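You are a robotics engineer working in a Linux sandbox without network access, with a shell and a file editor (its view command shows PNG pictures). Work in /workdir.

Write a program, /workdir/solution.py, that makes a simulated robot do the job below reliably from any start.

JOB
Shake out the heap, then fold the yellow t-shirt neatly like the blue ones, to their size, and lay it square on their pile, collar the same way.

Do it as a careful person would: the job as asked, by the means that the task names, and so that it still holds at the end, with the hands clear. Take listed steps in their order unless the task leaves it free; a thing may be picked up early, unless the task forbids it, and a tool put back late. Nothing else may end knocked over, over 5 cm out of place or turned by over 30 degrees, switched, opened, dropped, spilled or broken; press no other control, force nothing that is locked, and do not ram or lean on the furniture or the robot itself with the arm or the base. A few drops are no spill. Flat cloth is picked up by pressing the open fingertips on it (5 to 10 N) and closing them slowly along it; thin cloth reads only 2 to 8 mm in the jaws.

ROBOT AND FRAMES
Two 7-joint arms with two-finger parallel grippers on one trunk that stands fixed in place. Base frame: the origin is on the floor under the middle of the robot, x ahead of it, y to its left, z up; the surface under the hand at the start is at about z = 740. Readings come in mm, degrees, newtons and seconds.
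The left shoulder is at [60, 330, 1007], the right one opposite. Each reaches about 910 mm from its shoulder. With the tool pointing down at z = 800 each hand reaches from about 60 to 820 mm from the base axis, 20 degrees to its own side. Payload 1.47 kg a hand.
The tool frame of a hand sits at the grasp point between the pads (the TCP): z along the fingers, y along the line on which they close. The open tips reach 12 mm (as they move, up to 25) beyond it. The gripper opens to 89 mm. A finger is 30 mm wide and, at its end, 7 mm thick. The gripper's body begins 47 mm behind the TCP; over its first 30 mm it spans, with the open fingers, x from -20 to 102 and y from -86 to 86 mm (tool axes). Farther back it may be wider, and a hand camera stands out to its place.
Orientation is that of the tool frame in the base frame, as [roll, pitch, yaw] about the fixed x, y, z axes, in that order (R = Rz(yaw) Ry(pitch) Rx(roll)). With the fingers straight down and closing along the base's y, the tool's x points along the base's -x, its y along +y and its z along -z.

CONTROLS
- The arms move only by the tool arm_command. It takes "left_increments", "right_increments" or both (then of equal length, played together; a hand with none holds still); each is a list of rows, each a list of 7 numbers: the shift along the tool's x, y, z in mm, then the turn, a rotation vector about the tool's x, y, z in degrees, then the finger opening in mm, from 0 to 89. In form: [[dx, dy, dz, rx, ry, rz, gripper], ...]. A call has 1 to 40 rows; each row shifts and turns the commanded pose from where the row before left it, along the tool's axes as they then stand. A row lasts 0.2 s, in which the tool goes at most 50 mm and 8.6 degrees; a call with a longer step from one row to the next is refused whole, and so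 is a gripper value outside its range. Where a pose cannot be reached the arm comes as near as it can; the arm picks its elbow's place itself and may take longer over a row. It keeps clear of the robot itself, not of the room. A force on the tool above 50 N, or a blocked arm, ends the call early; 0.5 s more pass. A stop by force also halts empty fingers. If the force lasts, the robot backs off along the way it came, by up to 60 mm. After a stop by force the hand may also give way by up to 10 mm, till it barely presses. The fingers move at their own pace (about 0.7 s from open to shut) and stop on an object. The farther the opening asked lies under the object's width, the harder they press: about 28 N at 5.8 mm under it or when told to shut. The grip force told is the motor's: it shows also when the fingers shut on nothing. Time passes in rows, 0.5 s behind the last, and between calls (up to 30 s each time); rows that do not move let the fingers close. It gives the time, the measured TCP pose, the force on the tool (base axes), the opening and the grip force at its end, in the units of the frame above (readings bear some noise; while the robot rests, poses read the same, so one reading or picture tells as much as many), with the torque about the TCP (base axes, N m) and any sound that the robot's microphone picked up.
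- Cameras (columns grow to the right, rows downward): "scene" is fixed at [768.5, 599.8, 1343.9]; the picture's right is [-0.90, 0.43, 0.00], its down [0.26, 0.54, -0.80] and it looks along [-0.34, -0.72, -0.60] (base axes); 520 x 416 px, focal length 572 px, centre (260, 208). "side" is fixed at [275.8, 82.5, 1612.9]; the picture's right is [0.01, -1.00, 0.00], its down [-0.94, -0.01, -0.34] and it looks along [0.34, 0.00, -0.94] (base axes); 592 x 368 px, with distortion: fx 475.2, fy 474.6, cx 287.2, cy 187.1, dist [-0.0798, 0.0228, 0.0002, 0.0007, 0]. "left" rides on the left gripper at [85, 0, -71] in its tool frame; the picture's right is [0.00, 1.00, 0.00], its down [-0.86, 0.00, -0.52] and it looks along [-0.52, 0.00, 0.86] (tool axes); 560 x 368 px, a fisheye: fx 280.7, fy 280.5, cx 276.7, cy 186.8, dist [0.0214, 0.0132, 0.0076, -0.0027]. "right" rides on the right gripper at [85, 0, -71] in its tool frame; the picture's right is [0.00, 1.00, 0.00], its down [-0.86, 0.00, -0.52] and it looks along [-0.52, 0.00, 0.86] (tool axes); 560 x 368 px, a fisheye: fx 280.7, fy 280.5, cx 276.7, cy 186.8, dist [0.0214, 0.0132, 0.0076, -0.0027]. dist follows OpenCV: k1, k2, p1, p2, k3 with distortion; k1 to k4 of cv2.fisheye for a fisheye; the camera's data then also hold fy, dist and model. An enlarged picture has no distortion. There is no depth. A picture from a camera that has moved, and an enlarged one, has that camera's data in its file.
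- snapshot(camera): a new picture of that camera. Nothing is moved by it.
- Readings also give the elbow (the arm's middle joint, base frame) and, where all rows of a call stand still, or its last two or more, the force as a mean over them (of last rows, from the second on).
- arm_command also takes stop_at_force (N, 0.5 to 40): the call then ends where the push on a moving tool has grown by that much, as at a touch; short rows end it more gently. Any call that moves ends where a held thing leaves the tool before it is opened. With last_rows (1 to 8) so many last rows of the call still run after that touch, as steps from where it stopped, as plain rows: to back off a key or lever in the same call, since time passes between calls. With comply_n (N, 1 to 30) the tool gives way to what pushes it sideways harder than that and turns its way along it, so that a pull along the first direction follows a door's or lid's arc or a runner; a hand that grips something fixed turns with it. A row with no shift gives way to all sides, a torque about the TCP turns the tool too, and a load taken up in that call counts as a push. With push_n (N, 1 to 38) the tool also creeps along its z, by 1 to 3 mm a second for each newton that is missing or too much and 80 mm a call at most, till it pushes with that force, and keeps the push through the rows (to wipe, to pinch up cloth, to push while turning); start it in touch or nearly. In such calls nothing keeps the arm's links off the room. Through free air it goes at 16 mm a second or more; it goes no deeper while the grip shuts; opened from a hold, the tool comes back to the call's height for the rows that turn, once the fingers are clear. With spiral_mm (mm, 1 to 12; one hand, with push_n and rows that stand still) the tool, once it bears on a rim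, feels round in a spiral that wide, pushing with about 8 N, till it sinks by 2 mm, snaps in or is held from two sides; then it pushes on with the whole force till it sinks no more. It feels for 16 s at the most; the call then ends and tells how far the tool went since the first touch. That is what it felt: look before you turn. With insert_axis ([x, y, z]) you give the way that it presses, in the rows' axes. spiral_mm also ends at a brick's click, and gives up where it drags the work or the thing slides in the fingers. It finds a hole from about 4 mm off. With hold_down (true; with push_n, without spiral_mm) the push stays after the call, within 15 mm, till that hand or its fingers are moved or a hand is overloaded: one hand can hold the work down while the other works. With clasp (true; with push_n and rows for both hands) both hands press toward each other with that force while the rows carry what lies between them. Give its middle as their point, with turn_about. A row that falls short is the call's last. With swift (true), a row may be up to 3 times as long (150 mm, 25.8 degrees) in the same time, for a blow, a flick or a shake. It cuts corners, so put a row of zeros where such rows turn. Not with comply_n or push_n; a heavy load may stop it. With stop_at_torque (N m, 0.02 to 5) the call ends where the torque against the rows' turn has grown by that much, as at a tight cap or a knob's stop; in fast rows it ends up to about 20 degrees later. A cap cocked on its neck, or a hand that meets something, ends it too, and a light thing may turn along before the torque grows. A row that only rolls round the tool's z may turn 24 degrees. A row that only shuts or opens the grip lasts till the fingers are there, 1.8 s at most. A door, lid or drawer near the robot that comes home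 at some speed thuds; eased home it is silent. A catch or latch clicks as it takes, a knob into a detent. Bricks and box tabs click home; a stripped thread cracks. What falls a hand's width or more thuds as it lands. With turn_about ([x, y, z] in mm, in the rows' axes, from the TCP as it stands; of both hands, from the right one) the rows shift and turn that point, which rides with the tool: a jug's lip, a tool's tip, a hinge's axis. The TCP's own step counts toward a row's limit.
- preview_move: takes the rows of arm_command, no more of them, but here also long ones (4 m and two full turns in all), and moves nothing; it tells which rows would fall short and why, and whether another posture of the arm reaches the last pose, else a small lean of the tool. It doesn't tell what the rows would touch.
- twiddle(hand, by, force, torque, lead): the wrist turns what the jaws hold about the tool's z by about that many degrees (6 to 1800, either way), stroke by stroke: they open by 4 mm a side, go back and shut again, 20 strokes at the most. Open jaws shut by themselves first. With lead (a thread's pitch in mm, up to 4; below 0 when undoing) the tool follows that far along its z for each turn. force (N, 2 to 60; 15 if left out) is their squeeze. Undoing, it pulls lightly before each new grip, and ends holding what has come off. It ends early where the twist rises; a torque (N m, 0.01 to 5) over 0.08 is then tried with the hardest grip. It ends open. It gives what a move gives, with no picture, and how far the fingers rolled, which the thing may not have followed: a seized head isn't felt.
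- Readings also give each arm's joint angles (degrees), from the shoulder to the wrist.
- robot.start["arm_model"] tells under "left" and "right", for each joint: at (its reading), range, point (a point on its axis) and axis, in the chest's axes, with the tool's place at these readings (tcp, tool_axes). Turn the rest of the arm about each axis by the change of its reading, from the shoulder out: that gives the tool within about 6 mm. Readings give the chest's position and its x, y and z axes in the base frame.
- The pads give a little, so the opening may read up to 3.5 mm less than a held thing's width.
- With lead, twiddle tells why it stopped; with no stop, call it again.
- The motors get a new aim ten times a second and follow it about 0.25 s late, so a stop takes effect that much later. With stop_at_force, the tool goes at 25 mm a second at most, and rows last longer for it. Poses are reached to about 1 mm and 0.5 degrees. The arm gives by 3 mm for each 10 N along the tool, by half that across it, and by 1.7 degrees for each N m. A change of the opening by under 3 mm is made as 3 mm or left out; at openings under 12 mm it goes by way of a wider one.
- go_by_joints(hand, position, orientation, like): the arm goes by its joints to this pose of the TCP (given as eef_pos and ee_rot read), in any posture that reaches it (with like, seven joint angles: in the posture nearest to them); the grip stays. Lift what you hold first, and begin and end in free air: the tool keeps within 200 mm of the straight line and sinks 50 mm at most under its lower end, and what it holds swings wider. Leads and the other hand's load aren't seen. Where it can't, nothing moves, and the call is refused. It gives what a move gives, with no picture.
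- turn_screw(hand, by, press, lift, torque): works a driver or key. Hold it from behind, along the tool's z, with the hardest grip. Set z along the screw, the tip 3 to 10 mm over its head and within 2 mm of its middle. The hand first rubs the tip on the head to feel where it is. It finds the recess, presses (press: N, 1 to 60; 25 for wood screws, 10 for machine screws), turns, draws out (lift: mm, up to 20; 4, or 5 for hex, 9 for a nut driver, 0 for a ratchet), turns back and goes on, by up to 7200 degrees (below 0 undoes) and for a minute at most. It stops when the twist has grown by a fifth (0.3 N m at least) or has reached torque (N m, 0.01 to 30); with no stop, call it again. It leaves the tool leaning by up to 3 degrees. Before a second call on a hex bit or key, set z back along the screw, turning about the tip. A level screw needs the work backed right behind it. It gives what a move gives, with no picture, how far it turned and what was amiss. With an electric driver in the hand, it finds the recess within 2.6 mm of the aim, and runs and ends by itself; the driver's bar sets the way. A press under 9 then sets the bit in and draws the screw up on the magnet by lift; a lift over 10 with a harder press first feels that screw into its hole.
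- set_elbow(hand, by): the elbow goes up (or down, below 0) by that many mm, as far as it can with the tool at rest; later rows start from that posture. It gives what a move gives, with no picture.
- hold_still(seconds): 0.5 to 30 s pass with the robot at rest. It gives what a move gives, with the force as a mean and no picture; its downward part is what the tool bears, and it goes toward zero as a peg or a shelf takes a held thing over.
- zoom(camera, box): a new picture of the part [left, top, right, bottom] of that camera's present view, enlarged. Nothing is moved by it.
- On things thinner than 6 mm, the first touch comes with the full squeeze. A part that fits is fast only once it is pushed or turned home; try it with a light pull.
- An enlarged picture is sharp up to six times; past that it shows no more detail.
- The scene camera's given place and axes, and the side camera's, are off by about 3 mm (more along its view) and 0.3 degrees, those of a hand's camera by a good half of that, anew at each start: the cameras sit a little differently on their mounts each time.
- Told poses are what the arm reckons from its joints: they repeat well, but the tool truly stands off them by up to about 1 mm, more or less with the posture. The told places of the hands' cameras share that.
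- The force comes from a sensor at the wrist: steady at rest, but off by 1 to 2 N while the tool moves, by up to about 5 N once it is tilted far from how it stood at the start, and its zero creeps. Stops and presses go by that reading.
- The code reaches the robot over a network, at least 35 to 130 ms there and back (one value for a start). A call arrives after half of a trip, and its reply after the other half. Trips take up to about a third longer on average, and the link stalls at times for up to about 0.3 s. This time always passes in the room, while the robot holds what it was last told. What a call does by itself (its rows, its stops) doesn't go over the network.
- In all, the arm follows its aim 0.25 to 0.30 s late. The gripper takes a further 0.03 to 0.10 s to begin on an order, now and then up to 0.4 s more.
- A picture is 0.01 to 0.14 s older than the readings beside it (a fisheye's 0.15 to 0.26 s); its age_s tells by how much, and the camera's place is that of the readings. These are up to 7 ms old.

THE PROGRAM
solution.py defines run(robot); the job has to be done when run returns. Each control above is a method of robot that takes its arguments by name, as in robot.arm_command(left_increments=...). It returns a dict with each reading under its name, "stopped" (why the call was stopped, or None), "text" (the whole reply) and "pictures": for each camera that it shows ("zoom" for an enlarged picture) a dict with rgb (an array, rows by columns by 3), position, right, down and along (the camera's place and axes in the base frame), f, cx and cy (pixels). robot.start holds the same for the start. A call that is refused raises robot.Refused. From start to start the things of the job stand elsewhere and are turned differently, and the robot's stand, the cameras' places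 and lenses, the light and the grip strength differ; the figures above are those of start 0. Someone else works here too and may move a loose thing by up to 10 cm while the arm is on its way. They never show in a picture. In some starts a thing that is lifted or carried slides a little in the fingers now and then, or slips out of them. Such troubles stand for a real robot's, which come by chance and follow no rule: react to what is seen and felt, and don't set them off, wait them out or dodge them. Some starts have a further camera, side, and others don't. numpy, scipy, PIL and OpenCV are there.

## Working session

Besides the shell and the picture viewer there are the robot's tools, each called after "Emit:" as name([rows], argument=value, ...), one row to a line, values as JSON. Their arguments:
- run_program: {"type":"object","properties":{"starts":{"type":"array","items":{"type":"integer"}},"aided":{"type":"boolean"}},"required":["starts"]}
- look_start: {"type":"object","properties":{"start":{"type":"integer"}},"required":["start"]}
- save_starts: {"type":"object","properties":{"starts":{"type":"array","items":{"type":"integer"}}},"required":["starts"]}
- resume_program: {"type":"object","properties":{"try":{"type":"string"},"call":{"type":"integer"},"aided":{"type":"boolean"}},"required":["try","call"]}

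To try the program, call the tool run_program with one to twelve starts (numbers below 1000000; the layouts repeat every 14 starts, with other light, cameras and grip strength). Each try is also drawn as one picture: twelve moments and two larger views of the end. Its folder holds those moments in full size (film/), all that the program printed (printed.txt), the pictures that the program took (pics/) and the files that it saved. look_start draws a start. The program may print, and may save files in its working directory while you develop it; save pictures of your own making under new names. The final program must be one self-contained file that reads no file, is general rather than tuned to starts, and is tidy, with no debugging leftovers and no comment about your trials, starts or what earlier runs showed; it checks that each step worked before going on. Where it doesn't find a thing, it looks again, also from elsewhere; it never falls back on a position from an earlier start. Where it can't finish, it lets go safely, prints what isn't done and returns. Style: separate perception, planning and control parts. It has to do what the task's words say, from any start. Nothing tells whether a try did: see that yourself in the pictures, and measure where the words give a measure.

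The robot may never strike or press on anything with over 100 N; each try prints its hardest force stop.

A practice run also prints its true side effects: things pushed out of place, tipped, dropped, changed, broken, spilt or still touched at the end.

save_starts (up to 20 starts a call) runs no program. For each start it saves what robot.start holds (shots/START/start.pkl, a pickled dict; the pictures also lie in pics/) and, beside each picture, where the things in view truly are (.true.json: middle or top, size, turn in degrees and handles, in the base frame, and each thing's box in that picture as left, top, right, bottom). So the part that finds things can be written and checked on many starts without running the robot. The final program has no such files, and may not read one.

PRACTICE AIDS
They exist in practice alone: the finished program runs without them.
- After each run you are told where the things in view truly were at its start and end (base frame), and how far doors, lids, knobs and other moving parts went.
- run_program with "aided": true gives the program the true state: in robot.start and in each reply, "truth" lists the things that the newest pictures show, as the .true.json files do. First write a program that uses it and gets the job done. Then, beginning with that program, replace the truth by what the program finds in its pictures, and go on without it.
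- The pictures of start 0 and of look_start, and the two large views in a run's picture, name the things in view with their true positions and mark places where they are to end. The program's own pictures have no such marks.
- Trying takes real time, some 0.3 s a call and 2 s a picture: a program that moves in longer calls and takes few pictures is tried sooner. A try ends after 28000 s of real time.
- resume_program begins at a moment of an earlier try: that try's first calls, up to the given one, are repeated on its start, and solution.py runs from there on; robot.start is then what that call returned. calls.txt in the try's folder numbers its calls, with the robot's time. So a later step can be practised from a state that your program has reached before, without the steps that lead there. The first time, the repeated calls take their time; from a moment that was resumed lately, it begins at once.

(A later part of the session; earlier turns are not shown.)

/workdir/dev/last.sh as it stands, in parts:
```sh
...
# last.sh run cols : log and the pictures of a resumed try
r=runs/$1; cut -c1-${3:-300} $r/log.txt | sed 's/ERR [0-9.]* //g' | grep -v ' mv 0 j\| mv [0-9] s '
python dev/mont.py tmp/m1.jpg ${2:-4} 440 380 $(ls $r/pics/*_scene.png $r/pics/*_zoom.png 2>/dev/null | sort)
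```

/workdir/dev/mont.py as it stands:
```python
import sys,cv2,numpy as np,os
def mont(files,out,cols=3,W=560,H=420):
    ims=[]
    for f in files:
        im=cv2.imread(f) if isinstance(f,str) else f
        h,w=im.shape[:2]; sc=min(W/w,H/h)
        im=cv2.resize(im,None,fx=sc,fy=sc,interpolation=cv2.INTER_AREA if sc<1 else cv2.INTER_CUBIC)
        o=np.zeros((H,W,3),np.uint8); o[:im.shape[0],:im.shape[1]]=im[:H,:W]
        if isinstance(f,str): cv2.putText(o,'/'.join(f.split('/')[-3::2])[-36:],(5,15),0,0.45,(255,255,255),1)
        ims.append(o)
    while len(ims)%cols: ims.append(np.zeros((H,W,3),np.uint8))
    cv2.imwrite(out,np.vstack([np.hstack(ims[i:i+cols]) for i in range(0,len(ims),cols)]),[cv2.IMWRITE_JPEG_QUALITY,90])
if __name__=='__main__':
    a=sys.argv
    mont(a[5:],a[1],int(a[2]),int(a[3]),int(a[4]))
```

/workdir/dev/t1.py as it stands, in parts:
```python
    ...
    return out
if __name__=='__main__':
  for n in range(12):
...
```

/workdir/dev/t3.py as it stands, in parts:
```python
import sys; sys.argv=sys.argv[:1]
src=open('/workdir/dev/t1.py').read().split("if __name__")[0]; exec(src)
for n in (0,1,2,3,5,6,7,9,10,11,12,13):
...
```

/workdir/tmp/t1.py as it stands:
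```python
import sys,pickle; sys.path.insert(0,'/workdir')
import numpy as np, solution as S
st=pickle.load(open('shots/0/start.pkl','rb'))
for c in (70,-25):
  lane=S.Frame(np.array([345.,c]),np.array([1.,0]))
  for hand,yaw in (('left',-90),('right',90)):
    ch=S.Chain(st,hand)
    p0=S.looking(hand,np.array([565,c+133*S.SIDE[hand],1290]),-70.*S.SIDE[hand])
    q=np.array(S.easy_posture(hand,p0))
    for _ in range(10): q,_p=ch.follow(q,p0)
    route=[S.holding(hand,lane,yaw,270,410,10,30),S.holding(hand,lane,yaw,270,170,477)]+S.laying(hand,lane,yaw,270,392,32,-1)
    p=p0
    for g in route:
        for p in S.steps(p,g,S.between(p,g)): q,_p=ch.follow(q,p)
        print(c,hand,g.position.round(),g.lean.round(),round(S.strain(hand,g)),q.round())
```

```bash
cd /workdir; for s in 14 15 17 18 19 20 21 22 23 24 26 27; do echo "== $s"; grep -E "layout|STATE|SIDE|NEAT|SLID|SETBACK|REFUSED|STACK|FLAWS \[[a-z]" runs/021_start$s/log.txt | sed 's/lenient.*//; s/model [0-9]* [0-9]* //' | cut -c1-190; done
```

```text
== 14
   0.0     0s layout 8 {half:136 lift:86 
  92.1  1864s STATE shake merit 0.28 shoulders [0,0] hem 0 sides 0 collar 0 creased 3516 front False up 123 [439,-107] area 49908
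 161.1  2749s STATE shake merit 0.44 shoulders [1,1] hem 0 sides 0 collar 1 creased 3152 front True up 44 [298,-103] area 89388
 191.9  2949s STATE shoulders merit 0.76 shoulders [1,1] hem 0.36 sides 0.75 collar 1 creased 56 front True up 0.15 [353,77] area 138396
 223.1  3119s STATE hem merit 0.67 shoulders [1,1] hem 0.92 sides 1 collar 1 creased 284 front True up 0.62 [373,74] area 127968
 250.5  3209s SIDE 0.74 [7.61] creased 4
 273.4  3285s SIDE 0.92 [5.22,7.98] creased 16
 306.2  3398s NEAT [592,12.98] 0.11 size 190 219 out 2.15 fill 0.93 collar [3.83,102] creases 2700
 343.1  3610s NEAT [787,581] 21 size 193 225 out 5.99 fill 0.93 collar [4.76,103] creases 3480
 354.3  3696s SLID -120 -10.73
 379.3  3809s NEAT [640,541] 22 size 193 231 out 9.41 fill 0.9 collar [-0.91,111] creases 3456
 379.3  3809s STACK uncovered 0 turn -3.34 off [7.02,-5.81]
== 15
   0.0     0s layout 13 {half:136 lift:62 
  92.6  1749s STATE shake merit 0.57 shoulders [1,1] hem 0 sides 0 collar 1 creased 616 front True up 38 [301,-136] area 95092
 122.3  2027s STATE shoulders merit 0.64 shoulders [0.88,1] hem 0.82 sides 1 collar 1 creased 24 front True up 1.9 [350,-11.81] area 129488
 149.4  2304s STATE hem merit 0.74 shoulders [1,1] hem 1 sides 1 collar 1 creased 0 front True up 0.52 [370,-3.71] area 136068
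 176.3  2528s SIDE 0.82 [3.84] creased 1196
 204.0  2703s SIDE 0.86 [7.69,9.45] creased 540
 238.7  2838s NEAT [583,-1.34] 0.4 size 190 234 out 10.65 fill 0.88 collar [10.3,110] creases 1772
 268.5  2996s SETBACK stopped in row 2 (left hand): the held thing left the tool; the commanded pose is now the measured one
 274.8  3008s NEAT [818,437] 15.07 size 192 234 out 14.41 fill 0.89 collar [-46,50] creases 2708
 274.8  3008s FLAWS [its collar does not show in the middle]
 285.2  3121s SLID -108 1.85
 309.3  3199s NEAT [599,381] 20 size 205 234 out 24 fill 0.83 collar [-76,-29] creases 3204
 309.3  3199s FLAWS [its size is off,a part sticks out,it is not square,its collar does not show in the middle]
 309.3  3199s STACK uncovered 0 turn -6.15 off [-2.69,-4.98]
== 17
   0.0     0s layout 2 {half:136 lift:86 
  99.2  1810s STATE shake merit 0.54 shoulders [1,1] hem 0 sides 0 collar 1 creased 3688 front False up 31 [267,-30] area 92672
 129.8  2091s STATE shoulders merit 0.58 shoulders [1,1] hem 0.73 sides 0.08 collar 1 creased 88 front True up 0.5 [351,56] area 131052
 161.5  2406s STATE hem merit 0.7 shoulders [1,1] hem 0.91 sides 1 collar 1 creased 92 front True up -0.58 [375,72] area 135572
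 186.0  2589s SIDE 0.7 [2.87] creased 132
 210.7  2718s SIDE 0.92 [6.06,7.71] creased 1332
 244.1  2850s NEAT [590,18.01] -2.44 size 206 227 out 14.73 fill 0.88 collar [11.62,72] creases 2204
 244.1  2850s FLAWS [its size is off]
 279.5  3018s NEAT [791,622] 12.43 size 206 226 out 15.93 fill 0.89 collar [-12.09,103] creases 2964
 279.5  3018s FLAWS [its size is off,a part sticks out]
 291.2  3133s SLID -110 0.72
 314.8  3206s NEAT [577,581] 13.22 size 216 226 out 22 fill 0.85 collar [90,30] creases 4580
 314.8  3206s FLAWS [its size is off,a part sticks out,it is not square,its collar does not show in the middle]
 314.8  3206s STACK uncovered 0 turn -1.9 off [8.74,-8]
== 18
   0.0     0s layout 13 {half:136 lift:62 
  92.4  1452s STATE shake merit 0.53 shoulders [1,1] hem 0 sides 0 collar 1 creased 1872 front False up 43 [281,-137] area 91828
 118.8  1786s STATE shoulders merit 0.65 shoulders [0.88,1] hem 0.36 sides 1 collar 1 creased 16 front False up 2.65 [350,-17.08] area 129872
 145.5  2039s STATE hem merit 0.65 shoulders [1,1] hem 1 sides 1 collar 1 creased 0 front True up 178 [767,3.88] area 137424
 170.2  2230s SIDE 0.75 [5.78] creased 284
 192.8  2424s SIDE 0.8 [9.13,9.47] creased 212
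 223.1  2581s NEAT [538,4.2] -180 size 200 221 out 4.37 fill 0.93 collar [-3.8,105] creases 1336
 241.8  2706s NEAT [539,0.66] -46 size 200 220 out 7.3 fill 0.9 collar [-3.78,100] creases 3112
 255.1  2795s NEAT [831,283] -28 size 199 223 out 6.92 fill 0.91 collar [-1.11,101] creases 4508
 265.7  2900s SLID -109 1.49
 274.4  2957s NEAT [553,429] -30 size 202 222 out 9.47 fill 0.89 collar [-34,-65] creases 3864
 274.4  2957s FLAWS [its collar does not show in the middle]
 274.4  2957s STACK uncovered 0 turn 2.52 off [-4.78,-6.26]
== 19
   0.0     0s layout 13 {half:136 lift:62 
  99.8  1685s STATE shake merit 0.16 shoulders [0,0] hem 0 sides 0 collar 0.69 creased 3180 front False up 60 [273,-167] area 43380
 164.6  2571s STATE shake merit 0.45 shoulders [1,0.75] hem 0 sides 0 collar 1 creased 848 front True up -52 [265,146] area 80436
 192.4  2760s STATE shoulders merit 0.48 shoulders [0,0.5] hem 1 sides 0 collar 0 creased 1476 front True up 15.91 [397,-37] area 119756
 219.8  2926s STATE hem merit 0.69 shoulders [1,1] hem 1 sides 1 collar 1 creased 0 front True up -1.32 [367,-5.31] area 132544
 244.3  3044s SIDE 0.67 [5.45] creased 4
 270.8  3158s SIDE 0.95 [7.09,7.44] creased 804
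 303.1  3254s NEAT [585,-11.14] 1.14 size 205 225 out 7 fill 0.9 collar [14.24,102] creases 1992
 303.1  3254s FLAWS [its size is off]
 338.1  3360s NEAT [830,372] -21 size 200 225 out 5.8 fill 0.92 collar [-16.93,82] creases 3176
 349.2  3501s SLID -109 1.38
 371.4  3575s NEAT [615,455] -22 size 204 221 out 7.37 fill 0.91 collar [14.12,102] creases 4112
 371.4  3575s STACK uncovered 0 turn -4.09 off [-11.25,-4.42]
== 20
   0.0     0s layout 5 {half:150 lift:86 
  90.3  1499s STATE shake merit 0.31 shoulders [0,1] hem 0 sides 0 collar 0.81 creased 604 front False up 58 [267,-177] area 69756
 121.1  1996s STATE shoulders merit 0.27 shoulders [0.62,1] hem 0 sides 0 collar 0.12 creased 1824 front False up -0.91 [363,20] area 90868
 189.7  2758s STATE shake merit 0.48 shoulders [1,1] hem 0 sides 0 collar 1 creased 3036 front False up 45 [271,-132] area 83880
 220.6  2986s STATE shoulders merit 0.52 shoulders [0.75,0] hem 1 sides 0.25 collar 0.25 creased 1588 front False up -9.09 [372,-0.35] area 121124
 245.0  3127s STATE hem merit 0.78 shoulders [1,1] hem 1 sides 1 collar 1 creased 0 front True up 177 [776,-2.38] area 137616
 271.4  3207s SIDE 0.72 [9.36] creased 108
 298.6  3291s SIDE 0.89 [8.98,9.8] creased 756
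 327.6  3410s NEAT [550,9.55] 179 size 202 219 out 5.37 fill 0.92 collar [6.87,102] creases 1216
 347.7  3601s NEAT [554,10.81] 22 size 203 221 out 7.05 fill 0.91 collar [5.6,100] creases 2648
 373.4  3719s SETBACK stopped in row 2 (left hand): the held thing left the tool; the commanded pose is now the measured one
 377.7  3726s NEAT [804,538] 18.2 size 200 223 out 6.96 fill 0.91 collar [3.46,103] creases 3352
 387.9  3851s SLID -107 2.01
 411.8  3924s NEAT [539,472] 19.33 size 200 223 out 9.25 fill 0.91 collar [1.59,105] creases 3376
 411.8  3924s STACK uncovered 0 turn -3.82 off [2.12,-6.7]
== 21
   0.0     0s layout 10 {half:150 lift:62 
  97.9  1691s STATE shake merit 0.25 shoulders [0.38,0] hem 0.42 sides 0 collar 0 creased 2196 front False up -124 [542,118] area 73432
 173.7  2697s STATE shake merit 0.53 shoulders [1,1] hem 0 sides 0 collar 1 creased 1236 front False up -36 [288,116] area 90752
 202.7  2852s STATE shoulders merit 0.57 shoulders [1,1] hem 0.36 sides 0 collar 1 creased 20 front False up -4.77 [358,31] area 127572
 231.1  3044s STATE hem merit 0.68 shoulders [1,1] hem 1 sides 1 collar 1 creased 560 front True up 176 [771,-6.69] area 139676
 256.6  3175s SIDE 0.75 [5.9] creased 660
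 283.6  3277s SIDE 0.83 [8.48,9.72] creased 176
 313.2  3387s NEAT [550,9.19] 175 size 200 227 out 7.89 fill 0.93 collar [8.88,105] creases 1260
 331.5  3546s NEAT [561,13.14] 21 size 202 228 out 7.96 fill 0.92 collar [4.36,103] creases 2104
 357.7  3712s SETBACK stopped in row 2 (left hand): the held thing left the tool; the commanded pose is now the measured one
 362.4  3721s NEAT [814,512] 18.36 size 201 228 out 7.6 fill 0.92 collar [-2.94,87] creases 2560
 372.8  3796s SLID -113 -2.47
 395.8  3856s NEAT [563,442] 9.75 size 199 225 out 4.98 fill 0.91 collar [-1.71,103] creases 2768
 395.8  3856s STACK uncovered 0 turn 3.59 off [-5.35,-6.65]
== 22
   0.0     0s layout 11 {half:150 lift:86 
 106.2  2011s STATE shake merit 0.5 shoulders [0,0] hem 1 sides 1 collar 0 creased 0 front False up -179 [672,89] area 102624
 135.8  2327s STATE hem merit 0.8 shoulders [1,1] hem 1 sides 1 collar 1 creased 1556 front True up 1.94 [365,71] area 145712
 163.7  2542s SIDE 0.89 [3.12] creased 1560
 192.2  2711s SIDE 0.87 [7.49,10.59] creased 812
 228.8  2868s NEAT [579,14.87] 1.28 size 194 220 out 2.91 fill 0.93 collar [1.06,100] creases 1860
 262.0  3050s NEAT [801,538] -4.88 size 192 223 out 2.99 fill 0.93 collar [-2.75,103] creases 1616
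 273.5  3152s SLID -109 1.83
 295.4  3217s NEAT [535,567] -4.58 size 187 226 out 6.69 fill 0.9 collar [47,-75] creases 1864
 295.4  3217s FLAWS [its collar does not show in the middle]
 295.4  3217s STACK uncovered 0 turn -2.04 off [-3.66,-9.08]
== 23
   0.0     0s layout 11 {half:150 lift:86 
  91.1  1681s STATE shake merit 0.18 shoulders [0.62,0] hem 0 sides 0 collar 0.44 creased 656 front False up 63 [306,-116] area 62504
 162.1  2676s STATE shake merit 0.54 shoulders [1,1] hem 0 sides 0 collar 1 creased 1868 front True up 35 [280,-43] area 92572
 191.3  2837s STATE shoulders merit 0.75 shoulders [1,1] hem 1 sides 1 collar 1 creased 100 front True up 2.73 [352,51] area 135688
 224.1  3010s STATE hem merit 0.7 shoulders [1,1] hem 1 sides 1 collar 1 creased 220 front True up -0.93 [371,55] area 133172
 253.1  3163s SIDE 0.76 [11.45] creased 452
 276.8  3260s SIDE 0.82 [10.64,8.33] creased 988
 313.3  3364s NEAT [585,9.37] -2.77 size 187 223 out 3.58 fill 0.93 collar [1.82,101] creases 1612
 346.5  3491s NEAT [791,595] 12.34 size 190 225 out 6.17 fill 0.92 collar [4.95,101] creases 2932
 356.8  3626s SLID -107 3.55
 380.6  3705s NEAT [592,541] 9.09 size 188 227 out 7.66 fill 0.93 collar [7.05,106] creases 4160
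 380.6  3706s STACK uncovered 0 turn 2.47 off [-10.77,-9.72]
== 24
   0.0     0s layout 5 {half:150 lift:86 
  92.5  1466s STATE shake merit 0.5 shoulders [1,1] hem 0 sides 0 collar 1 creased 788 front True up 35 [276,-132] area 87524
 122.7  1776s STATE shoulders merit 0.54 shoulders [0.75,1] hem 0.27 sides 0.83 collar 1 creased 892 front True up 1.45 [343,-36] area 124656
 154.0  2035s STATE hem merit 0.78 shoulders [1,1] hem 0.91 sides 1 collar 1 creased 68 front True up -1.76 [368,-15.91] area 136564
 180.0  2254s SIDE 0.81 [5.3] creased 868
 205.0  2453s SIDE 0.76 [11.57,13.12] creased 1060
 239.0  2595s NEAT [586,-16.87] -5.02 size 197 222 out 7 fill 0.9 collar [0.33,103] creases 2332
 252.4  2674s NEAT [591,-20] 25 size 198 221 out 6.95 fill 0.9 collar [-2.38,102] creases 2116
 279.2  2797s SETBACK stopped in row 2 (left hand): the held thing left the tool; the commanded pose is now the measured one
 283.6  2805s NEAT [766,396] 30 size 198 224 out 6.61 fill 0.9 collar [0.21,103] creases 2536
 294.5  2913s SLID -107 2.26
 316.9  2985s NEAT [648,343] 28 size 193 226 out 6.12 fill 0.89 collar [-7.95,105] creases 3688
 316.9  2985s STACK uncovered 0 turn 1.52 off [0.46,-5.07]
== 26
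   0.0     0s layout 11 {half:150 lift:86 
  93.9  1664s STATE shake merit 0.37 shoulders [0,0] hem 1 sides 0 collar 0 creased 6228 front False up 147 [561,-28] area 69384
 128.1  1930s STATE hem merit 0.81 shoulders [1,1] hem 1 sides 1 collar 1 creased 560 front True up -1.62 [368,77] area 140816
 156.8  2147s SIDE 0.78 [3.34] creased 408
 178.7  2343s SIDE 0.94 [5.22,4.96] creased 272
 212.1  2556s NEAT [577,10.81] -4.52 size 213 230 out 13.49 fill 0.88 collar [-7.52,106] creases 2104
 212.1  2556s FLAWS [its size is off]
 245.0  2684s NEAT [810,532] 12.59 size 214 229 out 12.07 fill 0.9 collar [-15.15,106] creases 3344
 245.0  2684s FLAWS [its size is off]
 255.0  2749s SLID -107 4.35
 278.4  2825s NEAT [575,482] 8.57 size 213 231 out 6.58 fill 0.9 collar [-1.96,104] creases 4908
 278.4  2825s FLAWS [its size is off]
 278.4  2825s STACK uncovered 0 turn -0.4 off [-7.1,-6.32]
== 27
   0.0     0s layout 10 {half:150 lift:62 
  99.9  1702s STATE shake merit 0.49 shoulders [1,1] hem 0 sides 0 collar 1 creased 3160 front True up -48 [278,151] area 87992
 129.4  1996s STATE shoulders merit 0.69 shoulders [1,1] hem 0.33 sides 0.17 collar 1 creased 484 front True up -2.87 [351,12.75] area 131912
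 159.9  2283s STATE hem merit 0.71 shoulders [1,1] hem 0.42 sides 1 collar 1 creased 1044 front True up 0.53 [374,-4.24] area 132988
 185.8  2492s SIDE 0.61 [3.95] creased 112
 213.0  2664s SIDE 0.86 [9.23,7.55] creased 44
 249.6  2864s NEAT [586,7.4] 3.42 size 218 218 out 7.45 fill 0.89 collar [-3.77,101] creases 2604
 249.6  2864s FLAWS [its size is off]
 282.7  3030s NEAT [832,398] 5.64 size 216 222 out 9.24 fill 0.89 collar [-3.57,104] creases 3272
 282.7  3030s FLAWS [its size is off]
 293.3  3127s SLID -112 -1.66
 317.8  3202s NEAT [606,382] 7.31 size 218 223 out 9.53 fill 0.88 collar [-5.41,104] creases 4600
 317.8  3202s FLAWS [its size is off]
 317.8  3203s STACK uncovered 0 turn -3.09 off [-0.97,1.05]
```

```bash
cd /workdir; F=""; for s in 14 15 17 18 19 20 21 22 23 24 26 27; do F="$F $(ls runs/021_start$s/pics/*_zoom.png | tail -2 | head -1)"; done; python dev/mont.py tmp/m1.jpg 4 490 440 $F;  F=""; for s in 14 15 17 18 19 20 21 22 23 24 26 27; do F="$F $(ls runs/021_start$s/pics/*_zoom.png | tail -1)"; done; python dev/mont.py tmp/m2.jpg 4 490 400 $F
```

```text
(no output)
```

View /workdir/tmp/m1.jpg

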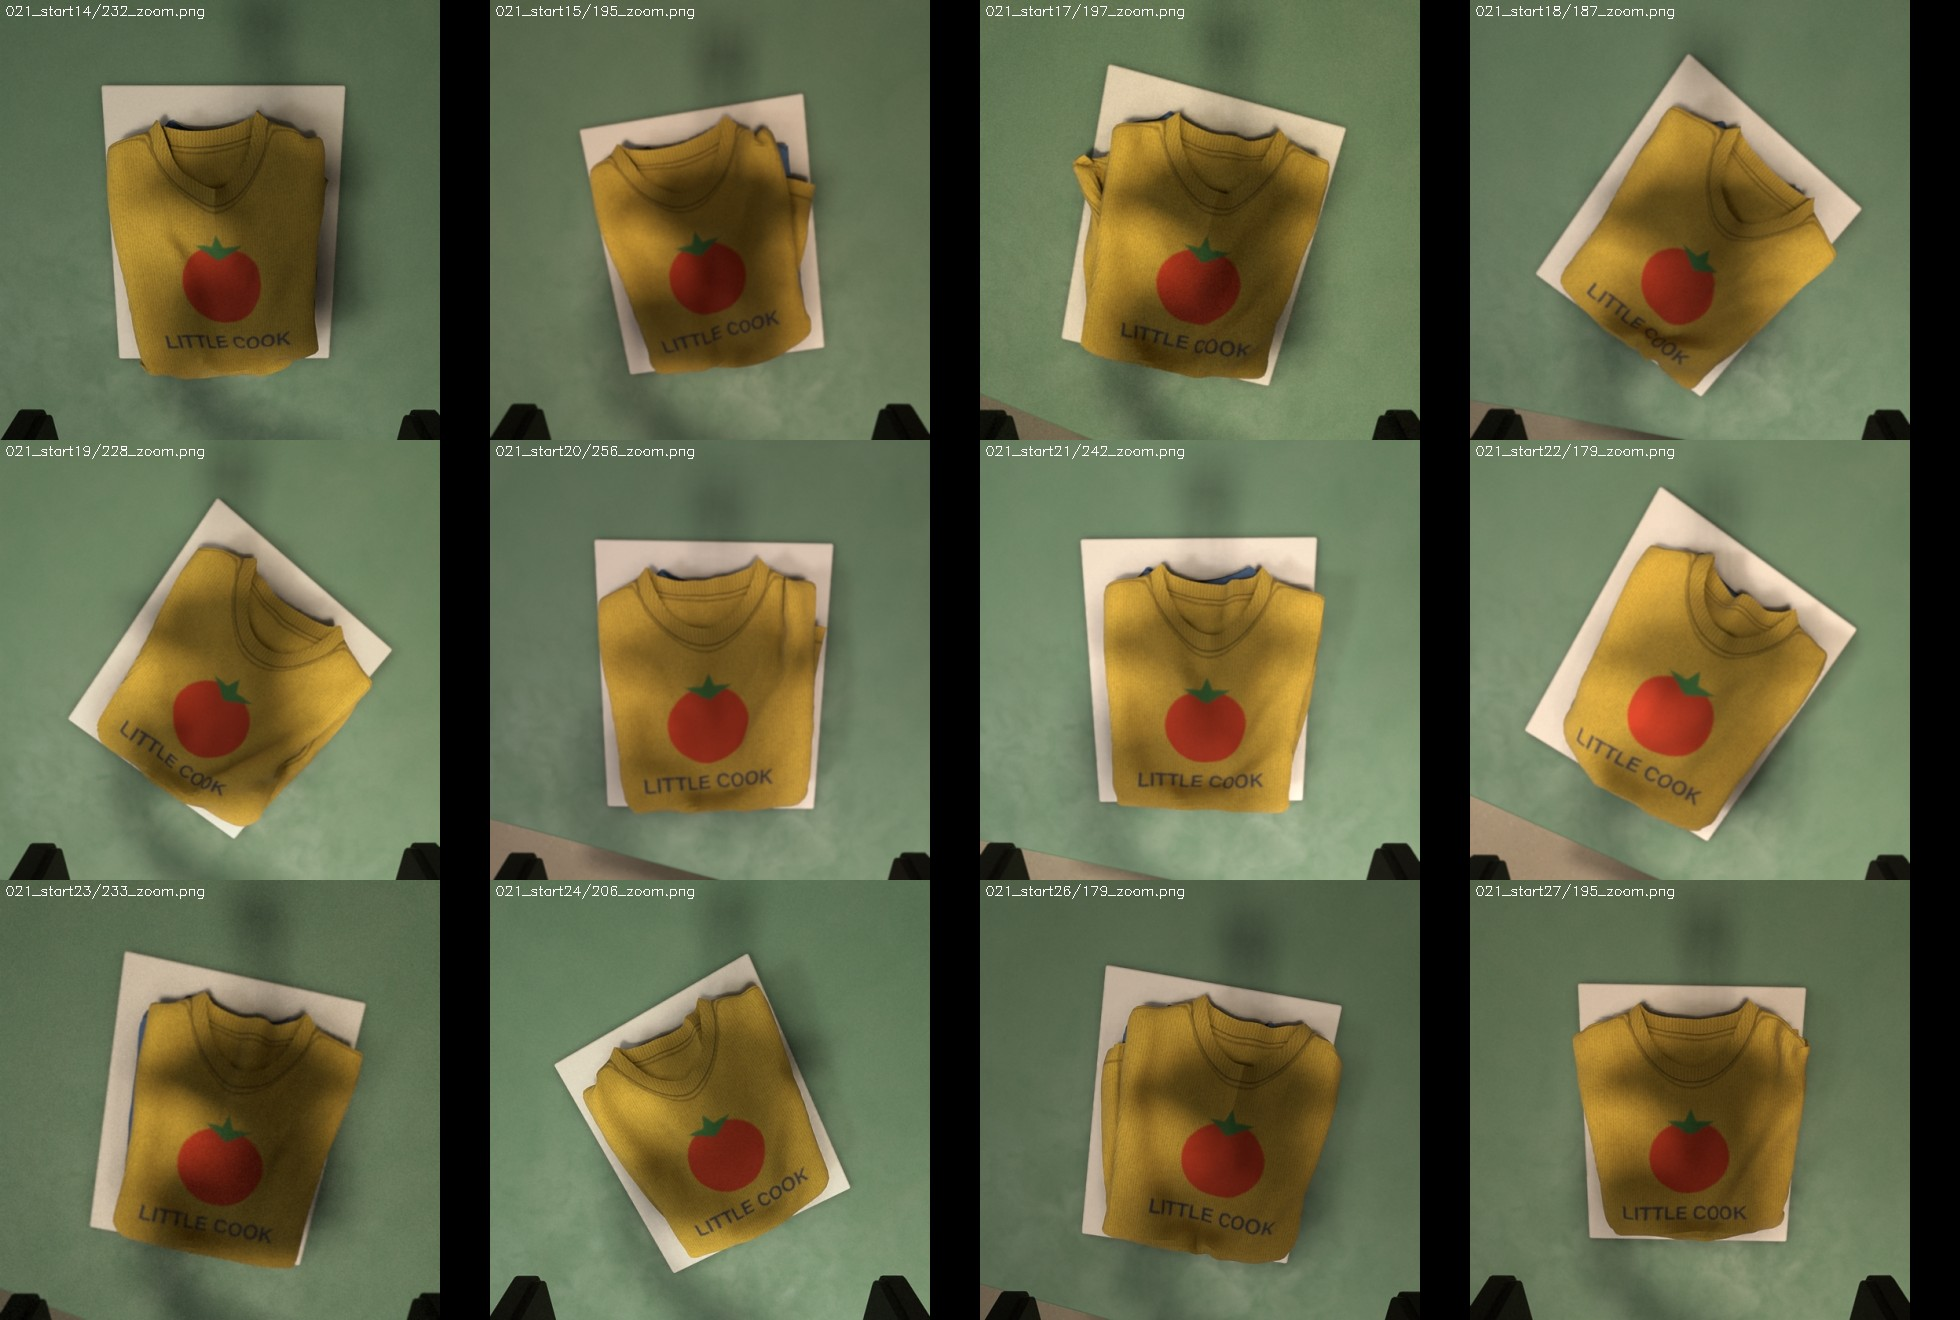

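View /workdir/tmp/m2.jpg

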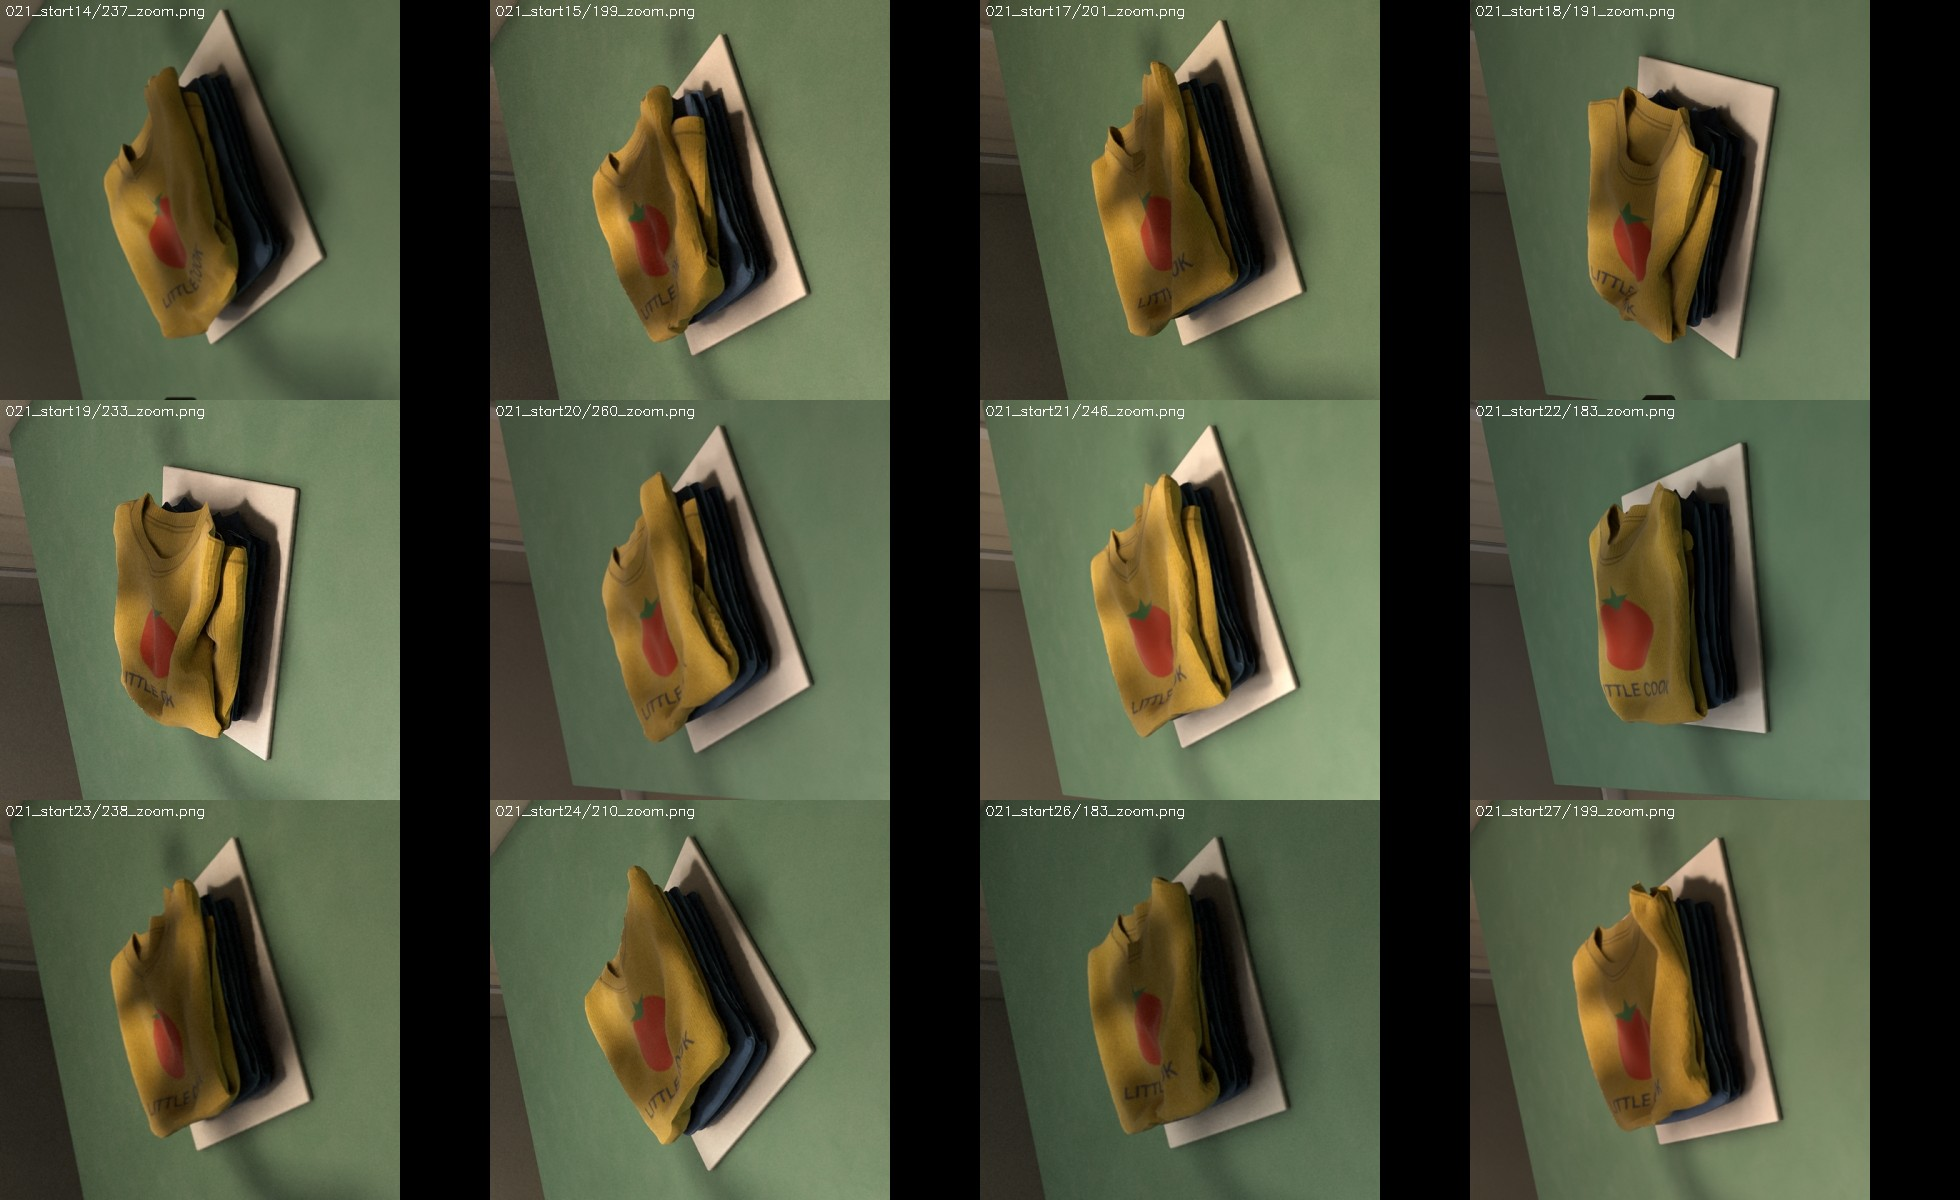

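```bash
cd /workdir; ls runs/021_start14 runs/021_start14/pics | head -50 | tr '\n' ' '; echo; for s in 14 15 17 18 19 20 21 22 23 24 26 27; do echo "== $s"; grep -E "  mv" runs/021_start$s/log.txt | tail -3 | head -1| sed 's/.*|//' ; done; cat shots/0/pics/000_scene.true.json 2>/dev/null | head -80; ls shots/0 shots/0/pics
```

```text
runs/021_start14: calls.txt d01_pile.jpg d02_pile.jpg d03_laid.jpg d04_tip.jpg d05_tip.jpg d06_tip.jpg d07_laid.jpg d08_tip.jpg d09_tip.jpg d10_tip.jpg d11_laid.jpg d12_laid.jpg d13_laid.jpg d14_side.jpg d15_side.jpg d16_packet.jpg d17_pile.jpg d18_pile.jpg d19_packet.jpg d20_onto.jpg d21_board.jpg d22_board.jpg d23_packet.jpg film film.png joints.txt log.txt pics printed.txt solution.py  runs/021_start14/pics: 000_left.json 000_left.png 000_right.json 000_right.png 000_scene.json 000_scene.png 000_side.json 000_side.png 005_left.json 005_left.png 006_right.json 006_right.png 009_left.json 009_left.png 010_zoom.json 010_zoom.png 
== 14
 [[677,631,796],[744,515,795],[669,592,805],[671,531,802]] [742,588,791] 0.29 829
== 15
 [[667,454,796],[684,346,793],[620,437,803],[638,369,801]] [701,430,791] 0.29 829
== 17
 [[614,704,788],[668,554,798],[625,624,795],[606,544,804]] [686,590,795] 0.3 827
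== 18
 [[644,413,799],[599,350,797],[585,423,794],[591,443,809]] [650,374,791] 0.29 835
== 19
 [[719,457,799],[657,357,798],[653,466,806],[642,410,797]] [713,423,791] 0.3 832
== 20
 [[614,521,799],[620,444,798],[574,502,806],[586,453,795]] [639,509,791] 0.29 830
== 21
 [[636,485,797],[641,409,798],[609,485,801],[593,418,796]] [663,456,791] 0.29 823
== 22
 [[621,598,796],[603,504,805],[592,603,812],[560,547,817]] [643,562,799] 0.28 831
== 23
 [[666,582,797],[679,526,793],[636,590,799],[623,534,801]] [698,566,797] 0.28 825
== 24
 [[697,438,798],[734,350,795],[673,400,801],[705,333,801]] [742,390,791] 0.28 825
== 26
 [[631,583,800],[651,446,797],[623,521,795],[623,454,804]] [685,478,797] 0.31 830
== 27
 [[690,431,798],[706,312,806],[651,394,802],[662,379,794]] [708,390,793] 0.3 829
{"time_s": 0.0, "things": [{"name": "yellow t-shirt", "centre": [554.0, 148.0, 775.0], "corners": [[451.0, 158.0, 747.0], [561.0, 29.0, 751.0], [661.0, 120.0, 742.0], [556.0, 242.0, 747.0]], "top_z": 857.0, "own_corners": [[562.0, 192.0, 741.0], [582.0, 142.0, 742.0], [564.0, 33.0, 741.0], [497.0, 188.0, 741.0]], "lies_open": 0.18, "neck": [554.0, 119.0, 796.0], "box": [178, 270, 344, 398]}, {"name": "napkin", "centre": [619.0, -275.0, 753.0], "corners": [[544.0, -397.0, 741.0], [685.0, -387.0, 741.0], [789.0, -252.0, 741.0], [555.0, -185.0, 741.0]], "top_z": 790.0, "own_corners": [[577.0, -242.0, 741.0], [625.0, -181.0, 743.0], [789.0, -252.0, 741.0], [544.0, -397.0, 741.0]], "lies_open": 0.41, "box": [35, 150, 180, 223]}, {"name": "folded blue t-shirt", "centre": [651.0, 537.0, 779.0], "size": [189.0, 229.0, 21.0], "yaw": -70.0, "tilt": 0, "foot_top_z": [769.0, 790.0]}, {"name": "folded blue t-shirt", "centre": [660.0, 546.0, 758.0], "size": [189.0, 229.0, 21.0], "yaw": -72.0, "tilt": 0, "foot_top_z":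 [746.0, 770.0]}, {"name": "white laundry board", "centre": [655.0, 543.0, 744.0], "size": [240.0, 280.0, 8.0], "yaw": -71.0, "tilt": 0, "foot_top_z": [740.0, 748.0]}]}shots/0:
pics
start.pkl

shots/0/pics:
000_left.json
000_left.png
000_left.true.json
000_right.json
000_right.png
000_right.true.json
000_scene.json
000_scene.png
000_scene.true.json
000_side.json
000_side.png
000_side.true.json
```

View /workdir/runs/021_start23/film.png

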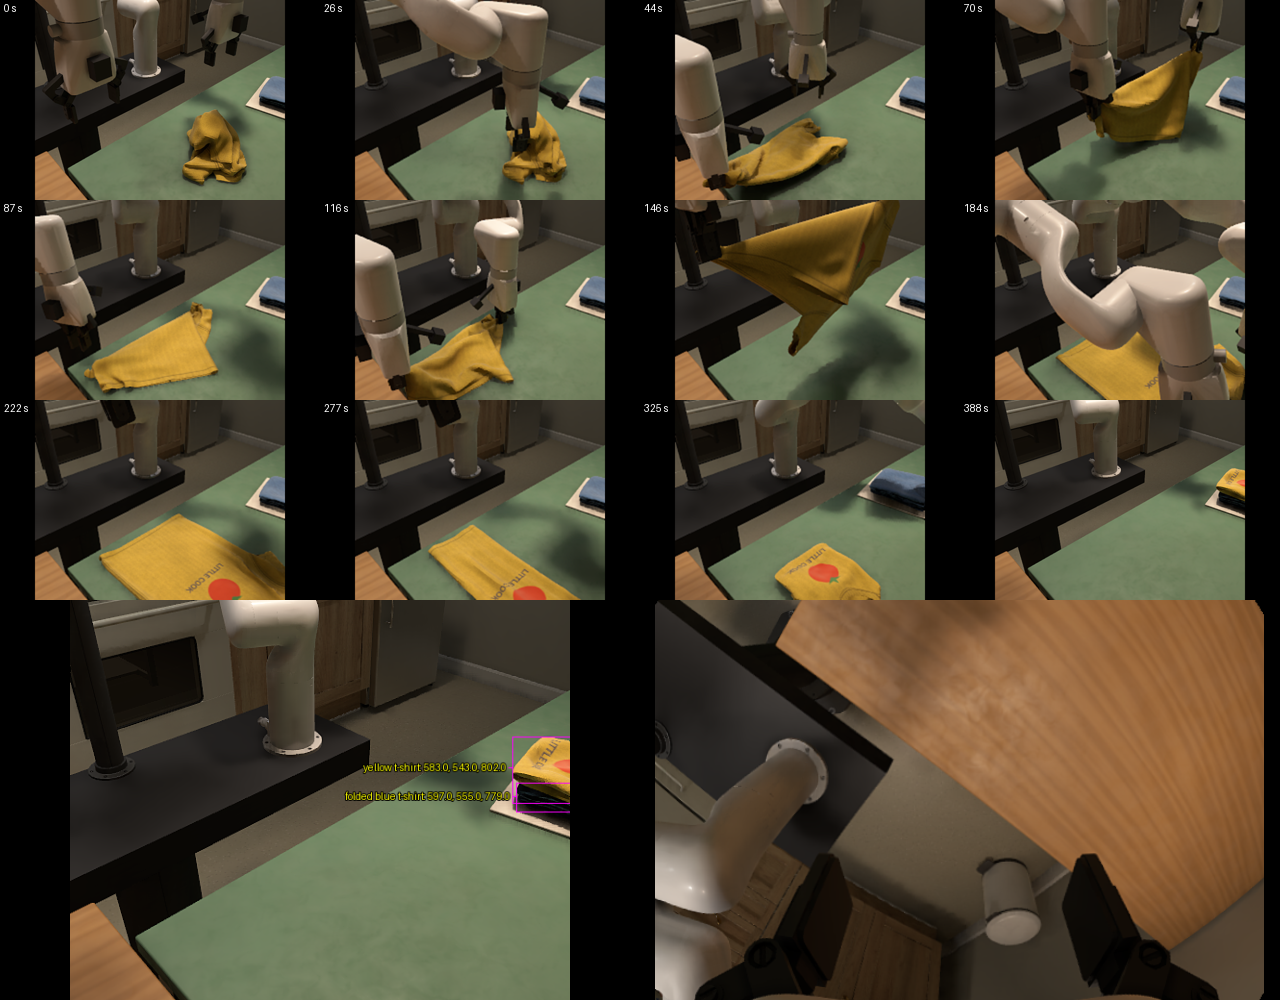

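```bash
cd /workdir; cat > dev/stages.py <<'E'
# python dev/stages.py run starts... : per start: flat, side1, side2 charts + packet zooms
import sys,glob,re,json,cv2,numpy as np
sys.argv,args=sys.argv[:1],sys.argv[1:]
exec(open('/workdir/dev/t1.py').read().split("if __name__")[0])
run=args[0]; rows=[]
for s in args[1:]:
    d=f'/workdir/runs/{run}_start{s}'
    ims=[]
    fs=sorted(glob.glob(d+'/d*_side.jpg'))[-2:]; fl=sorted(glob.glob(d+'/d*_laid.jpg'))[-1:]
    for f in fl+fs:
        im=cv2.imread(f); ims.append(cv2.resize(im[100:380,270:550],(330,330)))
    zs=[]
    for f in sorted(glob.glob(d+'/pics/*_zoom.png')):
        im=cv2.imread(f); h,w=im.shape[:2]; c=im[h//2-30:h//2+30,w//2-30:w//2+30].reshape(-1,3).mean(0)
        if c[2]>1.6*c[0]+10: zs.append(im)
    zs=[zs[0],zs[-3],zs[-2]] if len(zs)>3 else zs[:3]
    for im in zs:
        h,w=im.shape[:2]; r=int(min(h,w)*0.42); ims.append(cv2.resize(im[h//2-r:h//2+r,w//2-r:w//2+r],(330,330),interpolation=cv2.INTER_AREA))
    while len(ims)<6: ims.append(np.zeros((330,330,3),np.uint8))
    cv2.putText(ims[0],s,(5,25),0,0.8,(255,255,255),2)
    rows.append(np.hstack(ims))
cv2.imwrite('/workdir/tmp/m1.jpg',np.vstack(rows),[1,90])
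E
python dev/stages.py 021 15 17 26 27
```

```text
(no output)
```

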